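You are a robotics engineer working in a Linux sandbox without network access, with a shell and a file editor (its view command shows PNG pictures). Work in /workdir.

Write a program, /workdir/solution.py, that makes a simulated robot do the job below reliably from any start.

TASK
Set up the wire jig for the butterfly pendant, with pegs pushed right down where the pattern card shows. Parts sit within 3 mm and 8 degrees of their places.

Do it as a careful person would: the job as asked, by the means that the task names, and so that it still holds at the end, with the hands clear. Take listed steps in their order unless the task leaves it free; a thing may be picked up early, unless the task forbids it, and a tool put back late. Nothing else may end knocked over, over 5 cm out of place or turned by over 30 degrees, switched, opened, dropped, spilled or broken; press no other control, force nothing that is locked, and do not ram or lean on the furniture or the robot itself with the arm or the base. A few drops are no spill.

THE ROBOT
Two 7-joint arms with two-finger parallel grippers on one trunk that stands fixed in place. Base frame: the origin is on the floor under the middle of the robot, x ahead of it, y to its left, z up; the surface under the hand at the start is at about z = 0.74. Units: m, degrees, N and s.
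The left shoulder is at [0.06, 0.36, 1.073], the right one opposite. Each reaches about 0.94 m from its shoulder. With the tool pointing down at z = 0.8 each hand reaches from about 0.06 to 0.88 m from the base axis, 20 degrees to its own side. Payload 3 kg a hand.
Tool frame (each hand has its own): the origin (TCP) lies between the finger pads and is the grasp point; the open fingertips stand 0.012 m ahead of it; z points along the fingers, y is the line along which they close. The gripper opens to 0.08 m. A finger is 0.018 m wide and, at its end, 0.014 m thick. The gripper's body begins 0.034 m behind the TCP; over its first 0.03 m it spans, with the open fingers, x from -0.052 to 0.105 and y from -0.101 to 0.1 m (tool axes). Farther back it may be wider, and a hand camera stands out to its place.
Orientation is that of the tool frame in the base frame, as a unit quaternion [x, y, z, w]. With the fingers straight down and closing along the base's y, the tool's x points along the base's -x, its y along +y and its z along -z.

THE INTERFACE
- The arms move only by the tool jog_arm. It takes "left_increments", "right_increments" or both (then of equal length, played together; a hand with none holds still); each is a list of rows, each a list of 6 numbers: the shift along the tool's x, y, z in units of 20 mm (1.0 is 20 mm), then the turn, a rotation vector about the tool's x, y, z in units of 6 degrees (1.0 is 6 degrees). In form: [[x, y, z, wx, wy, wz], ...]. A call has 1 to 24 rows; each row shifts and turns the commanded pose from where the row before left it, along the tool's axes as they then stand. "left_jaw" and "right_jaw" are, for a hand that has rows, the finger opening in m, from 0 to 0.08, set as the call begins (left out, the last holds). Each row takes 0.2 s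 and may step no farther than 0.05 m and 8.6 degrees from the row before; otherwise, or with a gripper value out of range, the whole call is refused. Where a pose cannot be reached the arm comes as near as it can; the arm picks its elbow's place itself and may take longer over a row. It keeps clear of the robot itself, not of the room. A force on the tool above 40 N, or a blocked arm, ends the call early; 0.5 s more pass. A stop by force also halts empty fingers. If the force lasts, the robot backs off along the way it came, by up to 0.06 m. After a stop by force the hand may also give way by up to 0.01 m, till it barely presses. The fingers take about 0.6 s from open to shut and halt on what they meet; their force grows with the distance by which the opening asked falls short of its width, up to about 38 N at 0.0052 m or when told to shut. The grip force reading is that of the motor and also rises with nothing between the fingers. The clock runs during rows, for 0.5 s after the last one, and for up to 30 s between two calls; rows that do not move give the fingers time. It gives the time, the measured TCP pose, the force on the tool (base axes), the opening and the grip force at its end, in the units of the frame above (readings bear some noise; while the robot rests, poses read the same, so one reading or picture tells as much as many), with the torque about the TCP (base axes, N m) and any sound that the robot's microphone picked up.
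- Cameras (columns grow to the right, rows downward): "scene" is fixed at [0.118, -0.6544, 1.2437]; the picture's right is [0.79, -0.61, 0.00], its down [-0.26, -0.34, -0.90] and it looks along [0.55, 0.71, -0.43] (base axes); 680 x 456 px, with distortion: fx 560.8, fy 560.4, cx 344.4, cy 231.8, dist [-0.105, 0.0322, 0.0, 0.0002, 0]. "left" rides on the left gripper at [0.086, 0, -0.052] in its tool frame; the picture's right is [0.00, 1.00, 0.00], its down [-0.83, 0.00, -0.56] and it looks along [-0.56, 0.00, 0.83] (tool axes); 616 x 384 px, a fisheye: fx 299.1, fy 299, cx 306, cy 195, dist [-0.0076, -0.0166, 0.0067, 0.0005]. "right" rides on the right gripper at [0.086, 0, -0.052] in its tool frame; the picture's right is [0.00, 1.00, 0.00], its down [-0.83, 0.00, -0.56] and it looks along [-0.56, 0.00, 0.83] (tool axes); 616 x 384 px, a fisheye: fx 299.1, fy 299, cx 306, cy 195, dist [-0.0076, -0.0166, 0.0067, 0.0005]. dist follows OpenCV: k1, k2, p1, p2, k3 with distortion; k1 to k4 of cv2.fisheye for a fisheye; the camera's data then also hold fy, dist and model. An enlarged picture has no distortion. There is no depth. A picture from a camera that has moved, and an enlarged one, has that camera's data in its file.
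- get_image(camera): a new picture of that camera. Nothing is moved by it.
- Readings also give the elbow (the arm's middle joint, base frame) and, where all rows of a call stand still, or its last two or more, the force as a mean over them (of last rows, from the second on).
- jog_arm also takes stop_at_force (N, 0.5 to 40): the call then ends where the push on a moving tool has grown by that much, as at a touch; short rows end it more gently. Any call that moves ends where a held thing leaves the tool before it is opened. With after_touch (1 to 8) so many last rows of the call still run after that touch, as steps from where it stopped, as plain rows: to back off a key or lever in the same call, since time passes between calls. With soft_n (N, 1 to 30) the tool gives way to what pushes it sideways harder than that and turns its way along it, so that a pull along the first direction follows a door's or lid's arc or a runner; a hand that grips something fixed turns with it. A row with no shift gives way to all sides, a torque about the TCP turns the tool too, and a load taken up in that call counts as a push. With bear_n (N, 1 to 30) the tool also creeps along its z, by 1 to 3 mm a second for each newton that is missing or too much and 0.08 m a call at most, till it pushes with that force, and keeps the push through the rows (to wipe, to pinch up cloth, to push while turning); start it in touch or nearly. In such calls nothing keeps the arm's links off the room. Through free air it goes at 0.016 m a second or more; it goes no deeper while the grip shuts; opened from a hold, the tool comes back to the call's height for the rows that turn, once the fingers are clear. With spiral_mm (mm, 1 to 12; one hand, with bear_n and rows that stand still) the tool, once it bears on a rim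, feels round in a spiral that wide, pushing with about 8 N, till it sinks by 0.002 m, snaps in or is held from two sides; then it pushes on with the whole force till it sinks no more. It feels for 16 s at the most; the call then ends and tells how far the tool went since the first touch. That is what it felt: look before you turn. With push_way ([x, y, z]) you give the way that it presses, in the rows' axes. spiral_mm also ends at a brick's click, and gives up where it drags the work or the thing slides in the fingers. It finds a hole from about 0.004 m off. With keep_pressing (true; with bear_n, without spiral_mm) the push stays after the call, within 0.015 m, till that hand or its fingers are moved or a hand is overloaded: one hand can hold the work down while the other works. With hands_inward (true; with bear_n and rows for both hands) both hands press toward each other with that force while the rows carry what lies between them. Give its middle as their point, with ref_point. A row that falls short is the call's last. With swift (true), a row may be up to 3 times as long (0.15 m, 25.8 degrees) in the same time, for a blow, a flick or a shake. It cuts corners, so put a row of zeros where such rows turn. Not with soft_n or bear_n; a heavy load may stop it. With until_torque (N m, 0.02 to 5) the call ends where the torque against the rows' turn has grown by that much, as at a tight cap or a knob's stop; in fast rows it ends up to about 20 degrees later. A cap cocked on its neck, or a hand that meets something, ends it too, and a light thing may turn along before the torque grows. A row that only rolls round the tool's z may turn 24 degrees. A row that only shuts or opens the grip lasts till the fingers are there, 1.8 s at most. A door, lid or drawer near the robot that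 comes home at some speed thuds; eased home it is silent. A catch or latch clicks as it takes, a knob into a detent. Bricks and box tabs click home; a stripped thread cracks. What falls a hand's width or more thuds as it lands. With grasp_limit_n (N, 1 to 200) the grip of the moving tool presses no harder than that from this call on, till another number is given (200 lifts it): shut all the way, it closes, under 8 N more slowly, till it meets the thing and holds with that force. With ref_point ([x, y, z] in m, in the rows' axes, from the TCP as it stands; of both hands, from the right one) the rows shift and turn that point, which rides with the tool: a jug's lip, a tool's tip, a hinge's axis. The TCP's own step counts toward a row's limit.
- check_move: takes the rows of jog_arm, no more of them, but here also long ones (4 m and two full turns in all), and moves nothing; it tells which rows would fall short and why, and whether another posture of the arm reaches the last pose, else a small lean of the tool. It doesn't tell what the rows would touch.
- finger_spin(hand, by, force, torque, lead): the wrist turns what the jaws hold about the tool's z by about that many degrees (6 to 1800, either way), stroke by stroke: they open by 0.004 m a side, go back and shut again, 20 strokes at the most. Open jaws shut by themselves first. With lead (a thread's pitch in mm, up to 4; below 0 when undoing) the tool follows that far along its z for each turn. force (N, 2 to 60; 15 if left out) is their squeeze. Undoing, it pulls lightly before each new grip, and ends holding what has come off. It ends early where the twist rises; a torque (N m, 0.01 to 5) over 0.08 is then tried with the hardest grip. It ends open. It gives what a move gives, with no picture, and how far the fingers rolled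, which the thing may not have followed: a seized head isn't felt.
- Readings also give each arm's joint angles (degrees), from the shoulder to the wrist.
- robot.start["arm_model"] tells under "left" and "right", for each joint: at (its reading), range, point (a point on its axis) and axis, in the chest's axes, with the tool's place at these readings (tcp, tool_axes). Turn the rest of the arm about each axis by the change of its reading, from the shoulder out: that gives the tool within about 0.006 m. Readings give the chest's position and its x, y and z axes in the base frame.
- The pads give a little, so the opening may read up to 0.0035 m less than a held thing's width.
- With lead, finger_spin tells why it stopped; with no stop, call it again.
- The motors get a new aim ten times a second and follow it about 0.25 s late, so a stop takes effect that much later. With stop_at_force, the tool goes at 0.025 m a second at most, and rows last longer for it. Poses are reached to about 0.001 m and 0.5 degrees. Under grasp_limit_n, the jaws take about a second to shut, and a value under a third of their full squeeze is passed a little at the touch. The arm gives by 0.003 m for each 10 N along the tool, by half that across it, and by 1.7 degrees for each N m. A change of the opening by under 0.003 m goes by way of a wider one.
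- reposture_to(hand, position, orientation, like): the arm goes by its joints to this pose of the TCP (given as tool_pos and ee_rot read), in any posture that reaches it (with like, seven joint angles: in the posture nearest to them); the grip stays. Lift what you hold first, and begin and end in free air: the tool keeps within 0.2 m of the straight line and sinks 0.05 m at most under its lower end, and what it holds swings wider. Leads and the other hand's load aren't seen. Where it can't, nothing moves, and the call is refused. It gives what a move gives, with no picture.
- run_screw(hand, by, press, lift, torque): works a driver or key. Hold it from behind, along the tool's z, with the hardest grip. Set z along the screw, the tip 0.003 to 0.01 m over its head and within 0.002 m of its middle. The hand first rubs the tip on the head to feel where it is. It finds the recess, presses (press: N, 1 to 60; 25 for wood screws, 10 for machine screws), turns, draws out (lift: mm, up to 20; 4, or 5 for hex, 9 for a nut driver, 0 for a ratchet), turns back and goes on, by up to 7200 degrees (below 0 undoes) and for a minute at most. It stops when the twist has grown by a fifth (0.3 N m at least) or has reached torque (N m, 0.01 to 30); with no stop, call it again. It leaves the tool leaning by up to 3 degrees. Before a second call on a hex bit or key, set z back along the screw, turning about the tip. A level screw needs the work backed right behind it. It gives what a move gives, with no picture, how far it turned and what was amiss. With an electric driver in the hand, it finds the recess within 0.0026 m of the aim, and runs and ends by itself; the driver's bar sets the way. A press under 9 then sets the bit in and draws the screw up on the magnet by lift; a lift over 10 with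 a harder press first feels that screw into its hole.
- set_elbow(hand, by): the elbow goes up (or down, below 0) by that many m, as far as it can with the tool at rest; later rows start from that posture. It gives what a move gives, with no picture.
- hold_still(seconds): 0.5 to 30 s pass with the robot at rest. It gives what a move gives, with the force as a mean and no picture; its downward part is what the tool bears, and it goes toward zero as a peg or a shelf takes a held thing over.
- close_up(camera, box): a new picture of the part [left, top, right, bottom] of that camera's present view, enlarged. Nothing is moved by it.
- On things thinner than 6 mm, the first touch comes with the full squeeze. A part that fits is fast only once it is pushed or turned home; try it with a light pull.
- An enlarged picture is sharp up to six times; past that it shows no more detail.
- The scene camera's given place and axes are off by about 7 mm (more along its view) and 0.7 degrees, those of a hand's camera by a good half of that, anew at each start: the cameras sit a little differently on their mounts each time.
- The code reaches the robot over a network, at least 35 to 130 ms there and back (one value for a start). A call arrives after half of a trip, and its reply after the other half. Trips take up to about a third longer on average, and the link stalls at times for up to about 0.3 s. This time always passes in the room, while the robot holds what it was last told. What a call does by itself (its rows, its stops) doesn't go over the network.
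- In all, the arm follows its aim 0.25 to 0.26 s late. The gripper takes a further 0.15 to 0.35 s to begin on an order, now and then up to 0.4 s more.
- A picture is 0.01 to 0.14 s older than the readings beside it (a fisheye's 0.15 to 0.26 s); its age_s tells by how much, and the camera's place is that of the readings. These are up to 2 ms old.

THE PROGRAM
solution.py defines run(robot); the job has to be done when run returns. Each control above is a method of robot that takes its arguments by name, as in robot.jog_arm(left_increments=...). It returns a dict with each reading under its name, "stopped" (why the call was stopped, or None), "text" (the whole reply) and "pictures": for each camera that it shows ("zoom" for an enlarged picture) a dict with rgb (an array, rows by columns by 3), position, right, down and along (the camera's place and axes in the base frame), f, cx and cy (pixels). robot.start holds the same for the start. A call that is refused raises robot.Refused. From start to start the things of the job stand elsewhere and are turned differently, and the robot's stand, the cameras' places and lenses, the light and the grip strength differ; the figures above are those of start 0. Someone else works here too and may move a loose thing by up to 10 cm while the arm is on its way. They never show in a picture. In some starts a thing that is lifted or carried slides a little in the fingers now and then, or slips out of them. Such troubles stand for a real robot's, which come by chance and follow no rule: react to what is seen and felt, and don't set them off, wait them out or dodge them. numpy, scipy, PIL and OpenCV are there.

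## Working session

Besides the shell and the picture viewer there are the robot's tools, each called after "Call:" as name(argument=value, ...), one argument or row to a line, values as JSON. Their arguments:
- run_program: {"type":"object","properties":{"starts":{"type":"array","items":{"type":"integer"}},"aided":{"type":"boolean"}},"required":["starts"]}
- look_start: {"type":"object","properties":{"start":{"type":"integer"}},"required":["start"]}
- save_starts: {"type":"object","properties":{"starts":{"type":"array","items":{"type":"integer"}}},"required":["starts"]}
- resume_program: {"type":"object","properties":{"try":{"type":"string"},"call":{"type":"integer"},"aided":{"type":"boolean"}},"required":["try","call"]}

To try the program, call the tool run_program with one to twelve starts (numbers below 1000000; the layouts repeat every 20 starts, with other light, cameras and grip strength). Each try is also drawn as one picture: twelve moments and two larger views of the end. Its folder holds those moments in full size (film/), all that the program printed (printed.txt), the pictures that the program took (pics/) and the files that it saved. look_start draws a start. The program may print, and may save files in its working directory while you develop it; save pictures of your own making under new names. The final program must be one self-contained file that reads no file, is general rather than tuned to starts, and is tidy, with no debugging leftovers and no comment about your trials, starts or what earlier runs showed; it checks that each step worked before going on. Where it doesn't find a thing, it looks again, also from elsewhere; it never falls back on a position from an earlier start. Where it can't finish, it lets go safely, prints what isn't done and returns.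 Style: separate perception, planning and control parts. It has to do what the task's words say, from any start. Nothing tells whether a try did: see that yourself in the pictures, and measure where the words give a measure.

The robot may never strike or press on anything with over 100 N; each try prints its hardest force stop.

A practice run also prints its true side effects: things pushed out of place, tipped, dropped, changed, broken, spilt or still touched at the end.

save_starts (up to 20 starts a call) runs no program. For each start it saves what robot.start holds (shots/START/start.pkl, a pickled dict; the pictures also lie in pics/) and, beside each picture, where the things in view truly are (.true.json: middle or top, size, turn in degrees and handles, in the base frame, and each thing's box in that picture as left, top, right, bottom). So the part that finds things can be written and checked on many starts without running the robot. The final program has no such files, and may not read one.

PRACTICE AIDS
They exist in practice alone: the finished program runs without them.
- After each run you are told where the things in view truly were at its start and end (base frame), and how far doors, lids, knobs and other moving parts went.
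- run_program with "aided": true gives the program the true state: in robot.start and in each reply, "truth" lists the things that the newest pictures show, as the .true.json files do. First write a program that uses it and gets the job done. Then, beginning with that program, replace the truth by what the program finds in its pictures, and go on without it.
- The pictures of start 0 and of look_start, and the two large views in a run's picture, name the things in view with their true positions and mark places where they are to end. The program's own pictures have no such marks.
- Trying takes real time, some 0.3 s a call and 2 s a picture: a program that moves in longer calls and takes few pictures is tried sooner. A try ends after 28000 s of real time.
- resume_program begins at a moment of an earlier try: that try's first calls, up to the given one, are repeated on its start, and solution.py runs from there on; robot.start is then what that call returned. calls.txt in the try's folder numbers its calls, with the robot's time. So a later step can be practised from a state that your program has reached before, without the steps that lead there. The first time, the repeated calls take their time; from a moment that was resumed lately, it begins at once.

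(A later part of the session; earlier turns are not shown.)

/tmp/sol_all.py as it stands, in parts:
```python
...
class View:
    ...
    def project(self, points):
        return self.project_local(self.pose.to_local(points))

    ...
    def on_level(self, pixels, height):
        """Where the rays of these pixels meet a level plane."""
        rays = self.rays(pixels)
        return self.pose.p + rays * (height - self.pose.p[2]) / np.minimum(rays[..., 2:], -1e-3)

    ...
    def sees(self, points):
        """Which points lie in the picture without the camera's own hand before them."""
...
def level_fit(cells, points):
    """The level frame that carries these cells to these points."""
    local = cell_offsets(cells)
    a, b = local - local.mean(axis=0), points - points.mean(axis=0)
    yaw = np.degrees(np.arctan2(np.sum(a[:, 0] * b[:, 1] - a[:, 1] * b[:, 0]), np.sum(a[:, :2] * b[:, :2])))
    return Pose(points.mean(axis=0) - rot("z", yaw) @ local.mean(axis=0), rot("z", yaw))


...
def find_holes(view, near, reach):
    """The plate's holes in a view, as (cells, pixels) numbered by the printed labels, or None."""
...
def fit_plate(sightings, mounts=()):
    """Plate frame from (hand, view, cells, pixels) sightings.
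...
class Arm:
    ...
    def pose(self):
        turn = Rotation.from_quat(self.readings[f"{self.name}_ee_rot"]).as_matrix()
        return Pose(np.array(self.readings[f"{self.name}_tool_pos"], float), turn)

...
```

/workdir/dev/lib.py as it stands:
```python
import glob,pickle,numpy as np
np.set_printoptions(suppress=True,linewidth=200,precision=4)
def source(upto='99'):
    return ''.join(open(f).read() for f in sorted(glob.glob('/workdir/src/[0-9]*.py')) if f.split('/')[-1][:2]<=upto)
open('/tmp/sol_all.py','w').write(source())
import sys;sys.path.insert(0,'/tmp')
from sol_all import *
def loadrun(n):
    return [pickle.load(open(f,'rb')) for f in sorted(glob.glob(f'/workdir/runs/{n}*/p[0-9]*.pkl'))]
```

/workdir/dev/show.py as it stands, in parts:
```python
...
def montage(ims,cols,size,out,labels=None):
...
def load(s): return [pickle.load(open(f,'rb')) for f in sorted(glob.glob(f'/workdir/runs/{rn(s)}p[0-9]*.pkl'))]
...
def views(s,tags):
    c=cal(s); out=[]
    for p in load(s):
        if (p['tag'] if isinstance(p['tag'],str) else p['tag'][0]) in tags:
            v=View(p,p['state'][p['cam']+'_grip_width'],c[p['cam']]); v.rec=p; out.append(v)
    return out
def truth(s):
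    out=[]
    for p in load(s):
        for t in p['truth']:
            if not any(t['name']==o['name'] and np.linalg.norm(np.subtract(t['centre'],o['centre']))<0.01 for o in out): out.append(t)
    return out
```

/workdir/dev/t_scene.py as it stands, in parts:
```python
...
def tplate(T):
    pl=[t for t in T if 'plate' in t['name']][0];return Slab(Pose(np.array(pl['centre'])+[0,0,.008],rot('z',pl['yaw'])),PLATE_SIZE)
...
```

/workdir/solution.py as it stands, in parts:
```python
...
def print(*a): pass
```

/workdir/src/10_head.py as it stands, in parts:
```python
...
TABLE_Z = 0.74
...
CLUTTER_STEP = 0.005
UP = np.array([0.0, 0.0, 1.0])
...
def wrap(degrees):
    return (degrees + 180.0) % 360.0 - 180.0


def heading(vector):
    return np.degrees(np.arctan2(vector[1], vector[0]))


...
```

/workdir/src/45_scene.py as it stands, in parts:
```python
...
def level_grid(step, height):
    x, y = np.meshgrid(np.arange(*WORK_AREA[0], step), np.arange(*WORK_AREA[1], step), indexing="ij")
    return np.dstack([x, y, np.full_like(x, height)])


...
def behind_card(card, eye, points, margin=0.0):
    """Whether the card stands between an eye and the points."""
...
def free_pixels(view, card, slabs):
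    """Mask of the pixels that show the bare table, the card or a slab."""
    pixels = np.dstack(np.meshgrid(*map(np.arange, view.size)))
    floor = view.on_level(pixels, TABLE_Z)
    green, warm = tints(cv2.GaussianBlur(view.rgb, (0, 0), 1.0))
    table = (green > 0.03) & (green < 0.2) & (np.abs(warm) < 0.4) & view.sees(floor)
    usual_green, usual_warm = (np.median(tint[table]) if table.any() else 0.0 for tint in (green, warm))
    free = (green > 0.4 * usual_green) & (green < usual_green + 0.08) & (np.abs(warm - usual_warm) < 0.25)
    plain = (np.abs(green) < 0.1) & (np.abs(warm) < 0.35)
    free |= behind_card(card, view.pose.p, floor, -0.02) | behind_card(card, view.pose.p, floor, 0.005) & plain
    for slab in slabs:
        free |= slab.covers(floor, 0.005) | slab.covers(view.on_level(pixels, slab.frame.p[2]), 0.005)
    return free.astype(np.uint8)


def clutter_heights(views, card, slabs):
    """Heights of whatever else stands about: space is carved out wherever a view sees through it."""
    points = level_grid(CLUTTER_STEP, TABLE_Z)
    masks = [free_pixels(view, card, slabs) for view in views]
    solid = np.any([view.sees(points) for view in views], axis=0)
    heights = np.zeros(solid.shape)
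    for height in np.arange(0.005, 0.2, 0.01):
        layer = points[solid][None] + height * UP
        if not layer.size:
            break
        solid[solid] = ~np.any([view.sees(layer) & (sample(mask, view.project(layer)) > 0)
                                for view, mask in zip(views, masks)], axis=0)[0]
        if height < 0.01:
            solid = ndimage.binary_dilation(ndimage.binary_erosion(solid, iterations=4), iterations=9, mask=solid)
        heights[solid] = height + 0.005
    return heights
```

View /workdir/dev/v1.png

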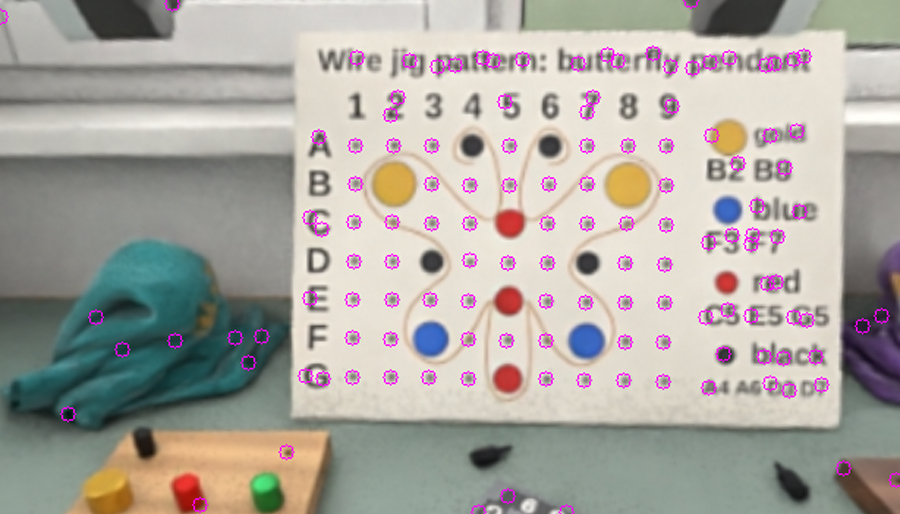

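```bash
cd /workdir && python - <<'EOF'
s=open('src/45_scene.py').read()
a=s.index('def clutter_heights')
s=s[:a]+'''def clutter_heights(views, card, slabs):
    """Heights of whatever else stands about: space is carved out wherever a view sees through it."""
    def seen_through(view, mask, points):
        columns, rows = np.clip(np.round(view.project(points)), 0, view.size - 1).astype(int).T
        return view.sees(points) & mask[rows, columns] & ~behind_card(card, view.pose.p, points, 0.005)

    floor = level_grid(CLUTTER_STEP, TABLE_Z)
    masks = [free_pixels(view, card, slabs) for view in views]
    solid = np.any([view.sees(floor) for view in views], axis=0) & ~behind_card(card, card.p + 100 * UP, floor, 0.01)
    heights = np.zeros(solid.shape)
    for height in np.arange(0.005, 0.2, 0.01):
        layer = floor[solid] + height * UP
        solid[solid] = ~np.any([seen_through(view, mask, layer) for view, mask in zip(views, masks)], axis=0)
        if height < 0.01:
            solid = ndimage.binary_dilation(ndimage.binary_erosion(solid, iterations=4), iterations=6, mask=solid)
        heights[solid] = height + 0.005
    return heights


'''
s=s.replace("    return free.astype(np.uint8)","    return free")
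open('src/45_scene.py','w').write(s)
EOF
cd dev; python t_scene.py
```

```text
0 [-0.5 -2.5 -0.5] [-0.3 -0.3  0.6] 15 times 0.2 2.5 9.2 minagree 0.28
    black [ 0.6629 -0.0423  0.7625] [-0.9009  0.434   0.    ] [-68.5  11.3  16.5] 4 90 [0.   0.38 0.46]
    black [0.7399 0.3992 0.7465] [-0.7096  0.7046  0.    ] [-0.4 -2.6  0.5] 2 90 [0.54 0.65 0.79]
    gold [0.6774 0.324  0.767 ] [0. 0. 1.] [ 0.4 -2.  12. ] 0 0 [0.28 0.37 0.78]
    red [0.6763 0.276  0.767 ] [0. 0. 1.] [ 0.3 -2.  12. ] 0 0 [-0.85  0.49  0.55]
    black [ 0.6031 -0.2496  0.7465] [ 0.9618 -0.2736  0.    ] [-34.2  80.7   0.5] -46 90 [0.   0.28 0.4 ]
    black [ 0.9315 -0.2536  0.7465] [ 0.4761 -0.8794  0.    ] [ 208.4 -207.9    0.5] -32 90 [-1.    0.47  0.48]
    MISSED green jig peg [0.627, 0.231, 0.761]
    MISSED green jig peg [0.675, 0.23, 0.761]
1 [-0.6 -0.9  0.7] [-0.5 -0.2 -0.2] 11 times 0.2 2.6 9.1 minagree 0.26
    gold [ 0.7048 -0.339   0.77  ] [-0.2538  0.9672  0.    ] [-1.7  4.8  9. ] -77 0 [-0.5   0.52  0.64]
    blue [ 0.6555 -0.2922  0.767 ] [0. 0. 1.] [-0.5 -0.2 12. ] 0 0 [0.56 0.61 0.61]
    gold [0.6876 0.2538 0.77  ] [ 0.2483 -0.9687  0.    ] [ 1.1 -5.   9. ] -75 0 [0.28 0.54 0.58]
    MISSED black jig peg [0.736, 0.253, 0.761]
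    MISSED green jig peg [0.639, 0.158, 0.761]
    MISSED green jig peg [0.687, 0.157, 0.761]
2 [-1.1  0.1  0. ] [-1.3 -0.6  0.4] 10 times 0.2 2.5 9.0 minagree 0.26
    MISSED gold jig peg [0.663, 0.321, 0.761]
    MISSED black jig peg [0.698, 0.22, 0.761]
    MISSED blue jig peg [0.67, -0.19, 0.761]
    MISSED green jig peg [0.65, 0.226, 0.761]
3 [-0.4 -0.3  0.1] [-1.1 -0.7  0.2] 15 times 0.3 2.4 11.0 minagree 0.27
    black [0.7107 0.3849 0.7465] [ 0.0315 -0.9995  0.    ] [-0.1 -2.1  0.5] 4 90 [0.5  0.77 0.81]
    black [ 0.8791 -0.2653  0.761 ] [-0. -0. -1.] [ 188.1 -193.3    9. ] 0 90 [-0.96  0.27  0.33]
    black [ 0.6059 -0.1215  0.7465] [-0.0017  1.      0.    ] [-85.1 -43.5   0.5] 84 90 [0.11 0.28 0.48]
    black [ 0.4373 -0.107   0.7465] [0.0708 0.9975 0.    ] [-78.2  85.    0.5] 87 90 [0.01 0.66 0.77]
    MISSED green jig peg [0.622, 0.192, 0.761]
    MISSED green jig peg [0.67, 0.192, 0.761]
4 [-1.2 -2.3  0.2] [-2.2  1.1  0.2] 12 times 0.3 2.7 8.3 minagree 0.29
    black [ 0.7417 -0.3934  0.7465] [-0.8295  0.5585  0.    ] [-2.3  0.9  0.5] -1 90 [0.2  0.51 0.92]
    gold [0.7646 0.377  0.761 ] [-0. -0. -1.] [-0.4 -2.   0. ] 0 0 [-0.14  0.67  0.68]
    red [ 0.7687 -0.1915  0.767 ] [0. 0. 1.] [-1.3  0.5 12. ] 0 0 [0.65 0.7  0.73]
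    MISSED green jig peg [0.731, 0.194, 0.761]
    MISSED green jig peg [0.779, 0.193, 0.761]
5 [-1.2  0.3 -0.1] [-1.2  0.1  0.1] 12 times 0.3 2.6 10.6 minagree 0.29
    black [0.7255 0.2836 0.767 ] [-0. -0. -1.] [-0.5 -2.4  0. ] 0 0 [0.2  0.29 0.32]
    black [0.8163 0.3335 0.7465] [-0.4715  0.8819  0.    ] [-2.5 -0.2  0.5] 0 90 [0.71 0.74 0.8 ]
    MISSED green jig peg [0.63, 0.289, 0.761]
    MISSED green jig peg [0.678, 0.287, 0.761]
6 [-1.1 -0.9 -0.3] [-1.7 -0.8  0.1] 10 times 0.3 2.7 10.4 minagree 0.31
    black [0.7482 0.2455 0.7465] [-0.1313 -0.9913  0.    ] [-2.6 -1.4  0.5] -3 90 [-0.02  0.84  0.91]
    black [ 0.5534 -0.2722  0.7465] [-0.9606 -0.2781  0.    ] [-2.4  0.1  0.5] -2 90 [0.47 0.64 0.87]
    MISSED red jig peg [0.786, -0.202, 0.755]
    MISSED gold jig peg [0.734, -0.242, 0.761]
    MISSED green jig peg [0.617, 0.246, 0.761]
    MISSED green jig peg [0.665, 0.244, 0.761]
7 [-0.6 -0.8 -0.4] [0.3 0.3 0.2] 13 times 0.3 2.8 10.7 minagree 0.27
    red [ 0.6701 -0.0414  0.767 ] [0. 0. 1.] [ 0.1  0.6 12. ] 0 0 [0.68 0.77 0.86]
    black [0.5148 0.0828 0.7465] [0.9973 0.0734 0.    ] [-162.2   55.3    0.5] 36 90 [0.16 0.27 0.48]
    black [0.5542 0.0902 0.7465] [0.9934 0.1146 0.    ] [-122.9   62.9    0.5] 39 90 [0.   0.45 0.48]
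    MISSED gold jig peg [0.67, 0.438, 0.761]
    MISSED green jig peg [0.622, 0.342, 0.761]
    MISSED green jig peg [0.67, 0.342, 0.761]
8 [-1.8 -1.  -0.2] [-0.8 -0.4  0.3] 11 times 0.2 2.8 7.2 minagree 0.30
    gold [ 0.7248 -0.1702  0.77  ] [-0.1066 -0.9943  0.    ] [-1.9 -6.2  9. ] 82 0 [-0.83  0.3   0.63]
    black [ 0.7764 -0.0818  0.7465] [-0.9992 -0.0411  0.    ] [-2.6 -0.1  0.5] 2 90 [0.41 0.57 0.8 ]
    MISSED gold jig peg [0.67, 0.388, 0.761]
    MISSED green jig peg [0.622, 0.292, 0.761]
    MISSED green jig peg [0.67, 0.292, 0.761]
9 [-2.  -0.1 -0.3] [-2.8 -1.  -0.4] 14 times 0.3 2.9 12.8 minagree 0.29
    green [ 0.5972 -0.1408  0.767 ] [-0. -0. -1.] [-3.8  0.2  0. ] 0 0 [0.19 0.29 0.52]
    black [ 0.6704 -0.0438  0.7465] [ 0.7398 -0.6729  0.    ] [-2.2 -1.9  0.5] -2 90 [0.13 0.62 0.79]
    red [ 0.7356 -0.0798  0.761 ] [-0. -0. -1.] [-2.4 -2.8  0. ] 0 0 [0.25 0.32 0.33]
    gold [ 0.7096 -0.295   0.752 ] [ 0.6343 -0.7731  0.    ] [  0.4 -11.7   0. ] 39 90 [0.15 0.29 0.54]
    black [0.7479 0.2373 0.7465] [0.1587 0.9873 0.    ] [-2.1 -3.8  0.5] -5 90 [0.2  0.61 0.76]
    black [ 0.5431 -0.2585  0.7465] [0.9979 0.0644 0.    ] [-4.  -0.1  0.5] 4 90 [0.5  0.58 0.69]
    black [0.7787 0.3184 0.7465] [-0.3145  0.9493  0.    ] [-2.2 -2.9  0.5] -2 90 [0.16 0.66 0.78]
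    black [ 0.7093 -0.26    0.7465] [-0.9914 -0.1311  0.    ] [150.3  -2.8   0.5] 8 90 [0.   0.44 0.56]
    red [ 0.6508 -0.2385  0.767 ] [0. 0. 1.] [ 0.8 -2.5 12. ] 0 0 [-0.04  0.49  0.61]
    black [0.6195 0.1027 0.7625] [-0.9688  0.248   0.    ] [-63.3 150.1  16.5] 26 90 [0.   0.45 0.45]
    MISSED green jig peg [0.601, 0.24, 0.761]
    MISSED green jig peg [0.648, 0.236, 0.761]
10 [-1.  -0.8  0.2] [ 0.1  1.  -0.1] 12 times 0.2 2.5 6.1 minagree 0.39
    black [0.7605 0.1824 0.7465] [-0.9897 -0.1434  0.    ] [-2.4 -1.4  0.5] -2 90 [0.77 0.77 0.9 ]
    blue [ 0.6434 -0.2774  0.767 ] [0. 0. 1.] [ 0.4  0.6 12. ] 0 0 [0.56 0.56 0.62]
    black [0.7999 0.2229 0.7465] [-0.8407  0.5415  0.    ] [-2.1 -0.9  0.5] 1 90 [0.63 0.71 0.76]
    MISSED green jig peg [0.622, 0.142, 0.761]
    MISSED green jig peg [0.67, 0.142, 0.761]
11 [ 0.2 -0.7  0.2] [ 0.6 -1.2  0.3] 13 times 0.2 2.6 8.3 minagree 0.28
    black [ 0.6418 -0.2592  0.7465] [ 0.9775 -0.2111  0.    ] [140.7 -81.5   0.5] 48 90 [0.   0.28 0.28]
    MISSED green jig peg [0.613, 0.243, 0.761]
    MISSED green jig peg [0.661, 0.244, 0.761]
12 [-0.3 -0.7 -0.2] [-0.3  0.  -0. ] 11 times 0.2 2.5 10.3 minagree 0.26
    black [0.7708 0.384  0.7465] [ 0.9682 -0.2503  0.    ] [ 1.6 -2.5  0.5] 2 90 [0.66 0.74 0.76]
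    MISSED red jig peg [0.728, -0.007, 0.755]
    MISSED green jig peg [0.622, 0.242, 0.761]
    MISSED green jig peg [0.67, 0.242, 0.761]
13 [-0.7 -0.3  0.2] [-0.2 -0.4  0.1] 17 times 0.3 2.7 12.2 minagree 0.25
    red [ 0.67   -0.0918  0.767 ] [0. 0. 1.] [-0.   0.2 12. ] 0 0 [0.64 0.89 0.91]
    gold [0.6704 0.3874 0.767 ] [0. 0. 1.] [ 0.4 -0.6 12. ] 0 0 [0.27 0.33 0.84]
    black [0.6023 0.2312 0.749 ] [0. 0. 1.] [-107.7   44.2    9. ] 0 90 [0.14 0.32 0.33]
    black [0.4638 0.2322 0.7625] [ 0.9834 -0.1816  0.    ] [-240.3   44.1   16.5] -44 90 [0.   0.34 0.57]
    black [0.4601 0.0692 0.7625] [ 0.9978 -0.0662  0.    ] [-79.  127.8  16.5] 53 90 [0.   0.41 0.69]
    black [0.6    0.0623 0.7465] [-0.9995  0.0322  0.    ] [ 49.  121.5   0.5] 55 90 [0.   0.67 0.7 ]
    black [0.598  0.0657 0.7625] [-0.7606  0.6492  0.    ] [ 48.4 128.6  16.5] 17 90 [0.   0.4  0.56]
    MISSED green jig peg [0.622, 0.292, 0.761]
    MISSED green jig peg [0.67, 0.292, 0.761]
14 [-0.7  0.5  0.4] [-1.  -0.5  0.4] 18 times 0.3 2.5 11.7 minagree 0.25
    black [ 0.6667 -0.3201  0.7465] [ 0.9812 -0.1929  0.    ] [101.6 -94.3   0.5] -53 90 [0.   0.28 0.42]
    black [ 0.6355 -0.3208  0.7465] [ 0.9817 -0.1905  0.    ] [ 70.4 -94.9   0.5] -53 90 [0.   0.35 0.6 ]
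    black [ 0.6874 -0.3194  0.7465] [ 0.9799 -0.1993  0.    ] [122.3 -93.5   0.5] -53 90 [0.   0.29 0.44]
    blue [ 0.683  -0.2511  0.767 ] [0. 0. 1.] [-1.   1.9 12. ] 0 0 [0.56 0.61 0.7 ]
    blue [0.6343 0.2745 0.767 ] [0. 0. 1.] [-0.7 -1.5 12. ] 0 0 [0.   0.38 0.43]
    black [ 0.7005 -0.3191  0.7465] [-0.9797 -0.2003  0.    ] [123.6 -93.3   0.5] -30 90 [0.   0.26 0.33]
15 [-1.1 -2.  -0.2] [ 0.5 -3.  -0.3] 12 times 0.2 2.2 9.3 minagree 0.27
    green [ 0.6412 -0.1202  0.767 ] [-0. -0. -1.] [-0.8 -2.2  0. ] 0 0 [0.22 0.34 0.57]
    blue [ 0.6953 -0.1651  0.767 ] [-0. -0. -1.] [ 1.3 -3.1  0. ] 0 0 [0.38 0.42 0.64]
    black [ 0.6502 -0.2173  0.767 ] [-0. -0. -1.] [ 0.2 -3.3  0. ] 0 0 [0.19 0.57 0.59]
    red [0.7131 0.3349 0.767 ] [-0. -0. -1.] [ 0.1 -3.1  0. ] 0 0 [0.35 0.44 0.47]
    black [0.7666 0.1549 0.7465] [0.3117 0.9502 0.    ] [-1.5 -2.4  0.5] 4 90 [-0.27  0.4   0.72]
    gold [ 0.7465 -0.2094  0.767 ] [0. 0. 1.] [ 0.5 -3.4 12. ] 0 0 [-0.51  0.53  0.79]
    red [ 0.7036 -0.2723  0.748 ] [-0.0893  0.996   0.    ] [ 0.1 -3.3  0. ] -1 90 [0.28 0.4  0.45]
    red [ 0.8037 -0.0447  0.761 ] [-0. -0. -1.] [-0.3 -3.7  0. ] 0 0 [0.26 0.27 0.32]
    gold [0.8247 0.3513 0.761 ] [-0. -0. -1.] [ 0.7 -3.7  0. ] 0 0 [0.09 0.6  0.65]
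    black [ 0.9189 -0.1642  0.7465] [-0.9807  0.1956  0.    ] [120.  -56.    0.5] -18 90 [0.   0.44 0.5 ]
    black [ 0.8734 -0.3007  0.7465] [-0.7343  0.6788  0.    ] [  76.  -189.6    0.5] -50 90 [-0.06  0.29  0.31]
    MISSED black jig peg [0.762, 0.384, 0.761]
    MISSED green jig peg [0.663, 0.291, 0.761]
    MISSED green jig peg [0.711, 0.29, 0.761]
16 [0.2 0.4 0.3] [-1.5  0.6  0.1] 14 times 0.2 2.4 10.1 minagree 0.28
    red [ 0.7203 -0.0909  0.767 ] [0. 0. 1.] [ 0.3  1.1 12. ] 0 0 [0.64 0.83 0.88]
    black [0.7884 0.2507 0.7465] [-0.9186 -0.3952  0.    ] [-2.1 -0.7  0.5] 1 90 [0.34 0.58 0.8 ]
    black [ 0.69   -0.2142  0.7465] [0.9544 0.2985 0.    ] [14.7  9.6  0.5] -4 90 [0.28 0.58 0.6 ]
    black [0.7131 0.0834 0.7465] [-0.6997 -0.7144  0.    ] [-73.1 111.1   0.5] -56 90 [0.   0.45 0.54]
    MISSED green jig peg [0.659, 0.278, 0.761]
    MISSED green jig peg [0.707, 0.277, 0.761]
17 [-0.8 -0.4  0.4] [0.2 1.2 0.2] 11 times 0.2 2.5 10.5 minagree 0.26
    black [ 0.7391 -0.1335  0.7465] [-0.9965 -0.0831  0.    ] [-18.9  75.    0.5] 2 90 [0.   0.42 0.47]
    MISSED black jig peg [0.752, 0.121, 0.761]
    MISSED red jig peg [0.678, -0.187, 0.755]
    MISSED green jig peg [0.656, 0.121, 0.761]
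    MISSED green jig peg [0.704, 0.121, 0.761]
18 [1.2 1.9 1.8] [-2.3  2.2  1.1] 6 times 0.3 2.6 9.5 minagree 0.26
    gold [0.7853 0.4401 0.761 ] [-0. -0. -1.] [-2.7  3.1  0. ] 0 0 [0.41 0.45 0.47]
    black [0.6556 0.0457 0.7465] [ 0.97   -0.2433  0.    ] [-142.5   52.2    0.5] 71 90 [0.   0.34 0.37]
    red [0.7854 0.3413 0.767 ] [-0. -0. -1.] [-0.6  4.3  0. ] 0 0 [0.16 0.27 0.37]
    black [0.5484 0.0537 0.7465] [ 0.9589 -0.2839  0.    ] [-113.9  190.     0.5] -68 90 [0.22 0.26 0.38]
    black [ 0.6662 -0.1299  0.7465] [-0.7304 -0.6831  0.    ] [-6.2  4.   0.5] -9 90 [-0.24  0.31  0.35]
    MISSED black jig peg [0.833, 0.386, 0.761]
    MISSED black jig peg [0.806, 0.149, 0.746]
    MISSED red jig peg [0.779, 0.054, 0.755]
    MISSED blue jig peg [0.779, -0.142, 0.761]
    MISSED red jig peg [0.858, -0.25, 0.755]
    MISSED gold jig peg [0.837, -0.292, 0.755]
    MISSED green jig peg [0.74, 0.287, 0.761]
    MISSED green jig peg [0.788, 0.289, 0.761]
    MISSED green jig peg [0.729, -0.096, 0.761]
19 [-0.6  0.1  0.3] [1.4 0.4 0.5] 11 times 0.3 2.6 14.0 minagree 0.35
    black [0.6212 0.1719 0.7625] [0.8121 0.5835 0.    ] [-115.9  -56.6   16.5] 51 90 [0.31 0.38 0.63]
    MISSED gold jig peg [0.744, 0.49, 0.755]
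    MISSED red jig peg [0.695, -0.268, 0.755]
    MISSED green jig peg [0.672, 0.292, 0.761]
    MISSED green jig peg [0.72, 0.292, 0.761]
```

View /workdir/dev/v1.png

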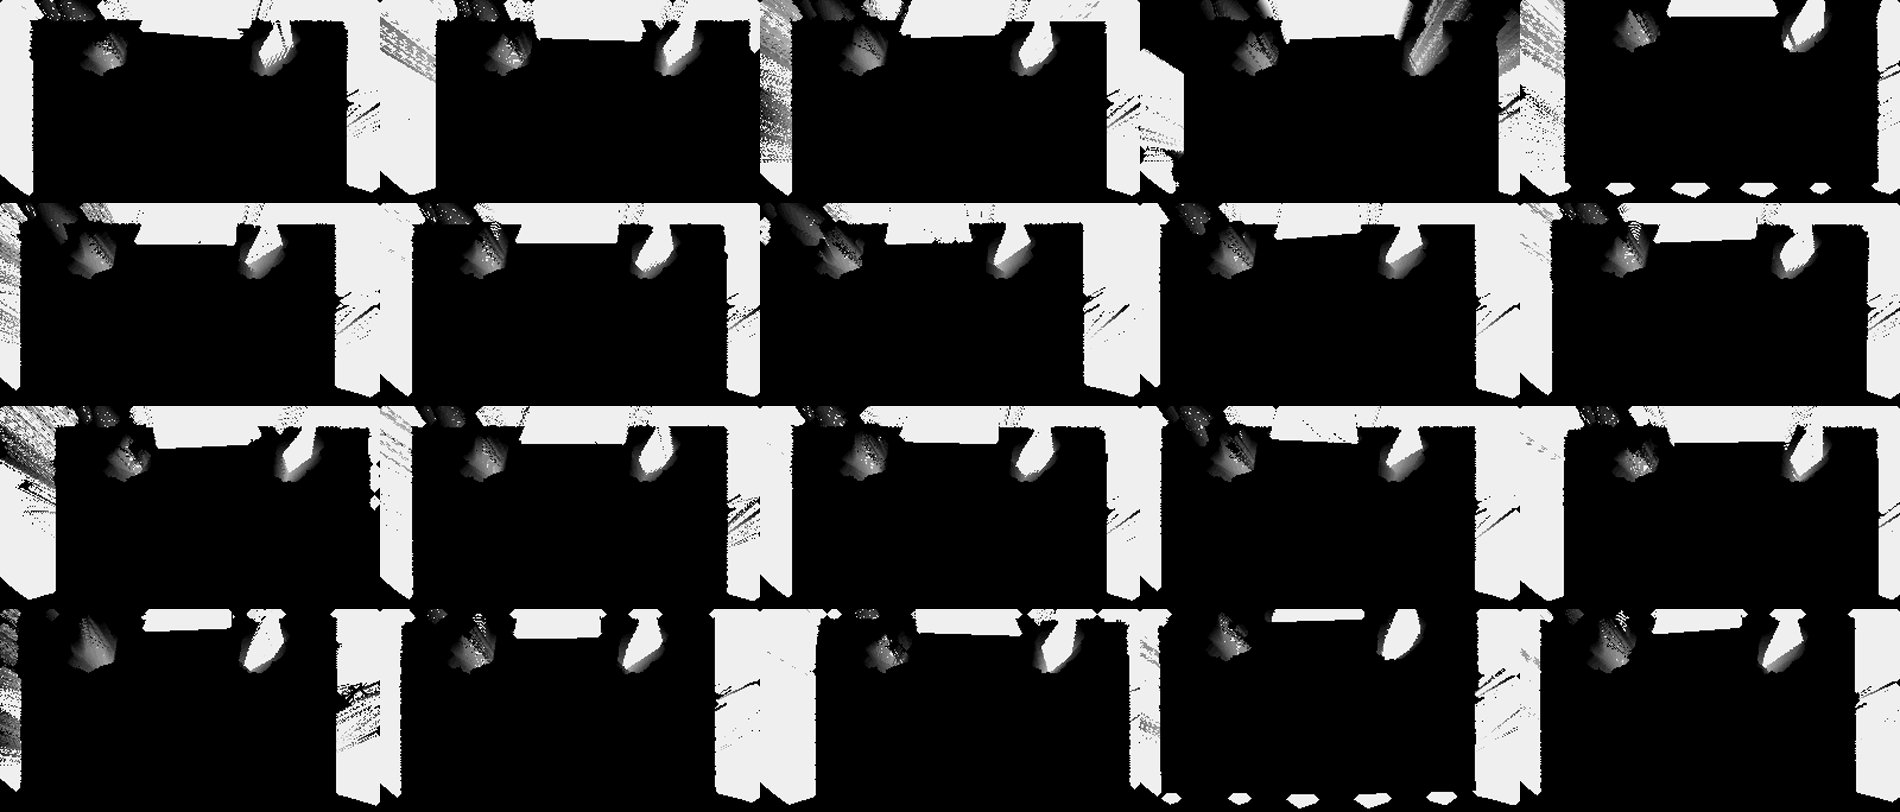

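```bash
cd /workdir/dev && cat > t_cal2.py <<'EOF'
from show import *
from t_scene import tplate
for s in (0,9,15,18):
    T=truth(s);c=tplate(T).frame.p;sight=[];mv=[]
    for v in views(s,['cal','survey']):
        h=find_holes(v,c,0.14)
        if h:
            sight.append((v.rec['cam'],v,*h));st=v.rec['state'];mv.append(np.linalg.norm(v.tool.p-st[v.rec['cam']+'_tool_pos'])*1e3)
    plate,cor,err=fit_plate(sight,('left','right'))
    print(s,np.round((plate.p-c)*1e3,1),*[np.round(np.r_[k.p*1e3,Rotation.from_matrix(k.R).as_rotvec(degrees=True)],2) for k in cor.values()])
    for (h,v,cells,px),m in zip(sight,mv):
        v.pose=v.stated@cor[h];f=level_fit(cells,v.on_level(px,plate.p[2]))
        print('   ',h[0],v.rec['tag'][0],'moved %.1f'%m,np.round((f.p-plate.p)[:2]*1e3,1),'%.2f'%wrap(heading(f.R[:,0])-heading(plate.R[:,0])),end='')
    print()
EOF
python t_cal2.py; head -12 ../runs/009_start15/calls.txt | cut -c1-150; python -c "
from show import *
p=load(15)[0];print([k for k in p],p.get('age_s'))"
```

```text
0 [-0.2 -0.3 -0.8] [ 1.38  3.67 -8.88 -0.48  0.12 -0.46] [-1.44  3.85 10.15 -0.38 -0.18 -0.25]
    l s moved 0.5 [-0.1 -0.5] 0.05    l c moved 0.6 [0.1 0.4] 0.07    l c moved 0.8 [0.3 0.2] 0.01    l c moved 0.7 [-0.1  0.1] 0.03    l c moved 0.7 [-0.2  0.1] 0.04    r s moved 1.0 [0.1 0.8] 0.04    r s moved 1.0 [-0.1  0.2] 0.05    r c moved 1.2 [ 0.1 -0.2] -0.04    r c moved 0.9 [ 0.1 -0.1] 0.03    r c moved 1.2 [0.1 0. ] -0.01    r c moved 0.7 [-0.2 -0.2] -0.05
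9 [-0.3  0.6 -0.9] [-1.99 -2.37  0.55 -1.02  0.2  -0.5 ] [ 0.76 -1.54  6.93  0.   -0.04  0.13]
    l s moved 0.6 [ 0.3 -0. ] -0.18    l s moved 0.8 [-0.7 -0.6] -0.05    l c moved 0.9 [0.2 0.2] 0.01    l c moved 0.5 [ 0.  -0.2] -0.06    l c moved 0.8 [-0.  0.] 0.04    l c moved 0.6 [ 0.  -0.3] 0.06    r s moved 1.0 [ 1.2 -0.7] -0.06    r s moved 1.2 [-1.1 -0.4] -0.07    r c moved 0.5 [0.1 0.4] -0.10    r c moved 1.2 [-0.3  0.4] -0.00    r c moved 1.2 [ 0.3 -0.3] 0.15    r c moved 0.2 [-0.2  0.2] -0.10
15 [ 0.6 -0.1 -1.3] [ 0.4   7.42  4.97 -1.1   0.17 -0.02] [-3.88  0.58 -0.3  -0.17 -0.56  0.21]
    l s moved 4.3 [0.2 0.2] -0.30    l s moved 4.2 [-0.8 -0.6] -0.00    l c moved 3.9 [ 0.1 -0.1] 0.06    l c moved 4.4 [-0.5  0.5] -0.03    l c moved 4.2 [-0.  -0.1] 0.08    l c moved 4.5 [-0.2 -0.1] 0.00    r s moved 0.7 [-0.5 -0. ] 0.10    r s moved 0.8 [ 0.1 -0.5] -0.02    r s moved 0.8 [-0.3 -0.5] 0.03    r c moved 1.0 [-0.4  0.8] -0.08    r c moved 0.9 [0.3 0. ] -0.02    r c moved 0.8 [ 0.2 -0. ] -0.07    r c moved 1.5 [ 0.4 -0.4] -0.06
18 [ 0.2 -0.1 -0.4] [-0.05  1.17  3.03 -0.54  0.35  0.34] [-0.97 -2.5  -2.17  0.58 -0.09  0.4 ]
    l s moved 0.5 [-0.  -0.1] -0.04    l s moved 0.5 [0.3 0.4] -0.13    l s moved 0.3 [-0.3 -0.5] 0.04    l c moved 0.6 [-0.1 -0.1] 0.01    l c moved 0.6 [-0.2  0.3] -0.06    l c moved 0.5 [0. 0.] 0.07    l c moved 0.5 [-0.2 -0. ] 0.05    r s moved 0.4 [-0.5  0.9] -0.17    r s moved 0.7 [-0.4 -0.1] -0.17    r c moved 1.1 [ 1.6 -0.4] -0.12    r c moved 0.3 [-0.   0.2] 0.01    r c moved 0.9 [0.  0.1] -0.07    r c moved 1.1 [ 0.  -0.6] -0.10
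1 2.3 s jog_arm
2 3.8 s jog_arm
3 5.9 s jog_arm
4 6.0 s get_image
5 8.1 s jog_arm
6 8.2 s get_image
7 8.2 s close_up
8 8.2 s close_up
9 8.5 s close_up
10 8.5 s close_up
11 11.1 s jog_arm
12 11.1 s get_image
['position', 'right', 'down', 'along', 'f', 'cx', 'cy', 'fy', 'dist', 'model', 'age_s', 'rgb', 'cam', 'box', 'tag', 'state', 'truth'] 0.229
```

```bash
cd /workdir/dev && python -c "
from show import *
V=[views(s,['cal'])[k] for s,k in ((18,0),(14,4),(3,2))]
print([(v.size,v.focal,v.centre) for v in V])
montage([v.rgb for v in V],3,616,'v1.png')"
```

```text
[(array([616, 616]), array([423.7, 423.7]), array([307.8, 408.4])), (array([616, 616]), array([423.7, 423.7]), array([307.8, 408.4])), (array([616, 616]), array([423.7, 423.7]), array([307.8, 408.4]))]
```

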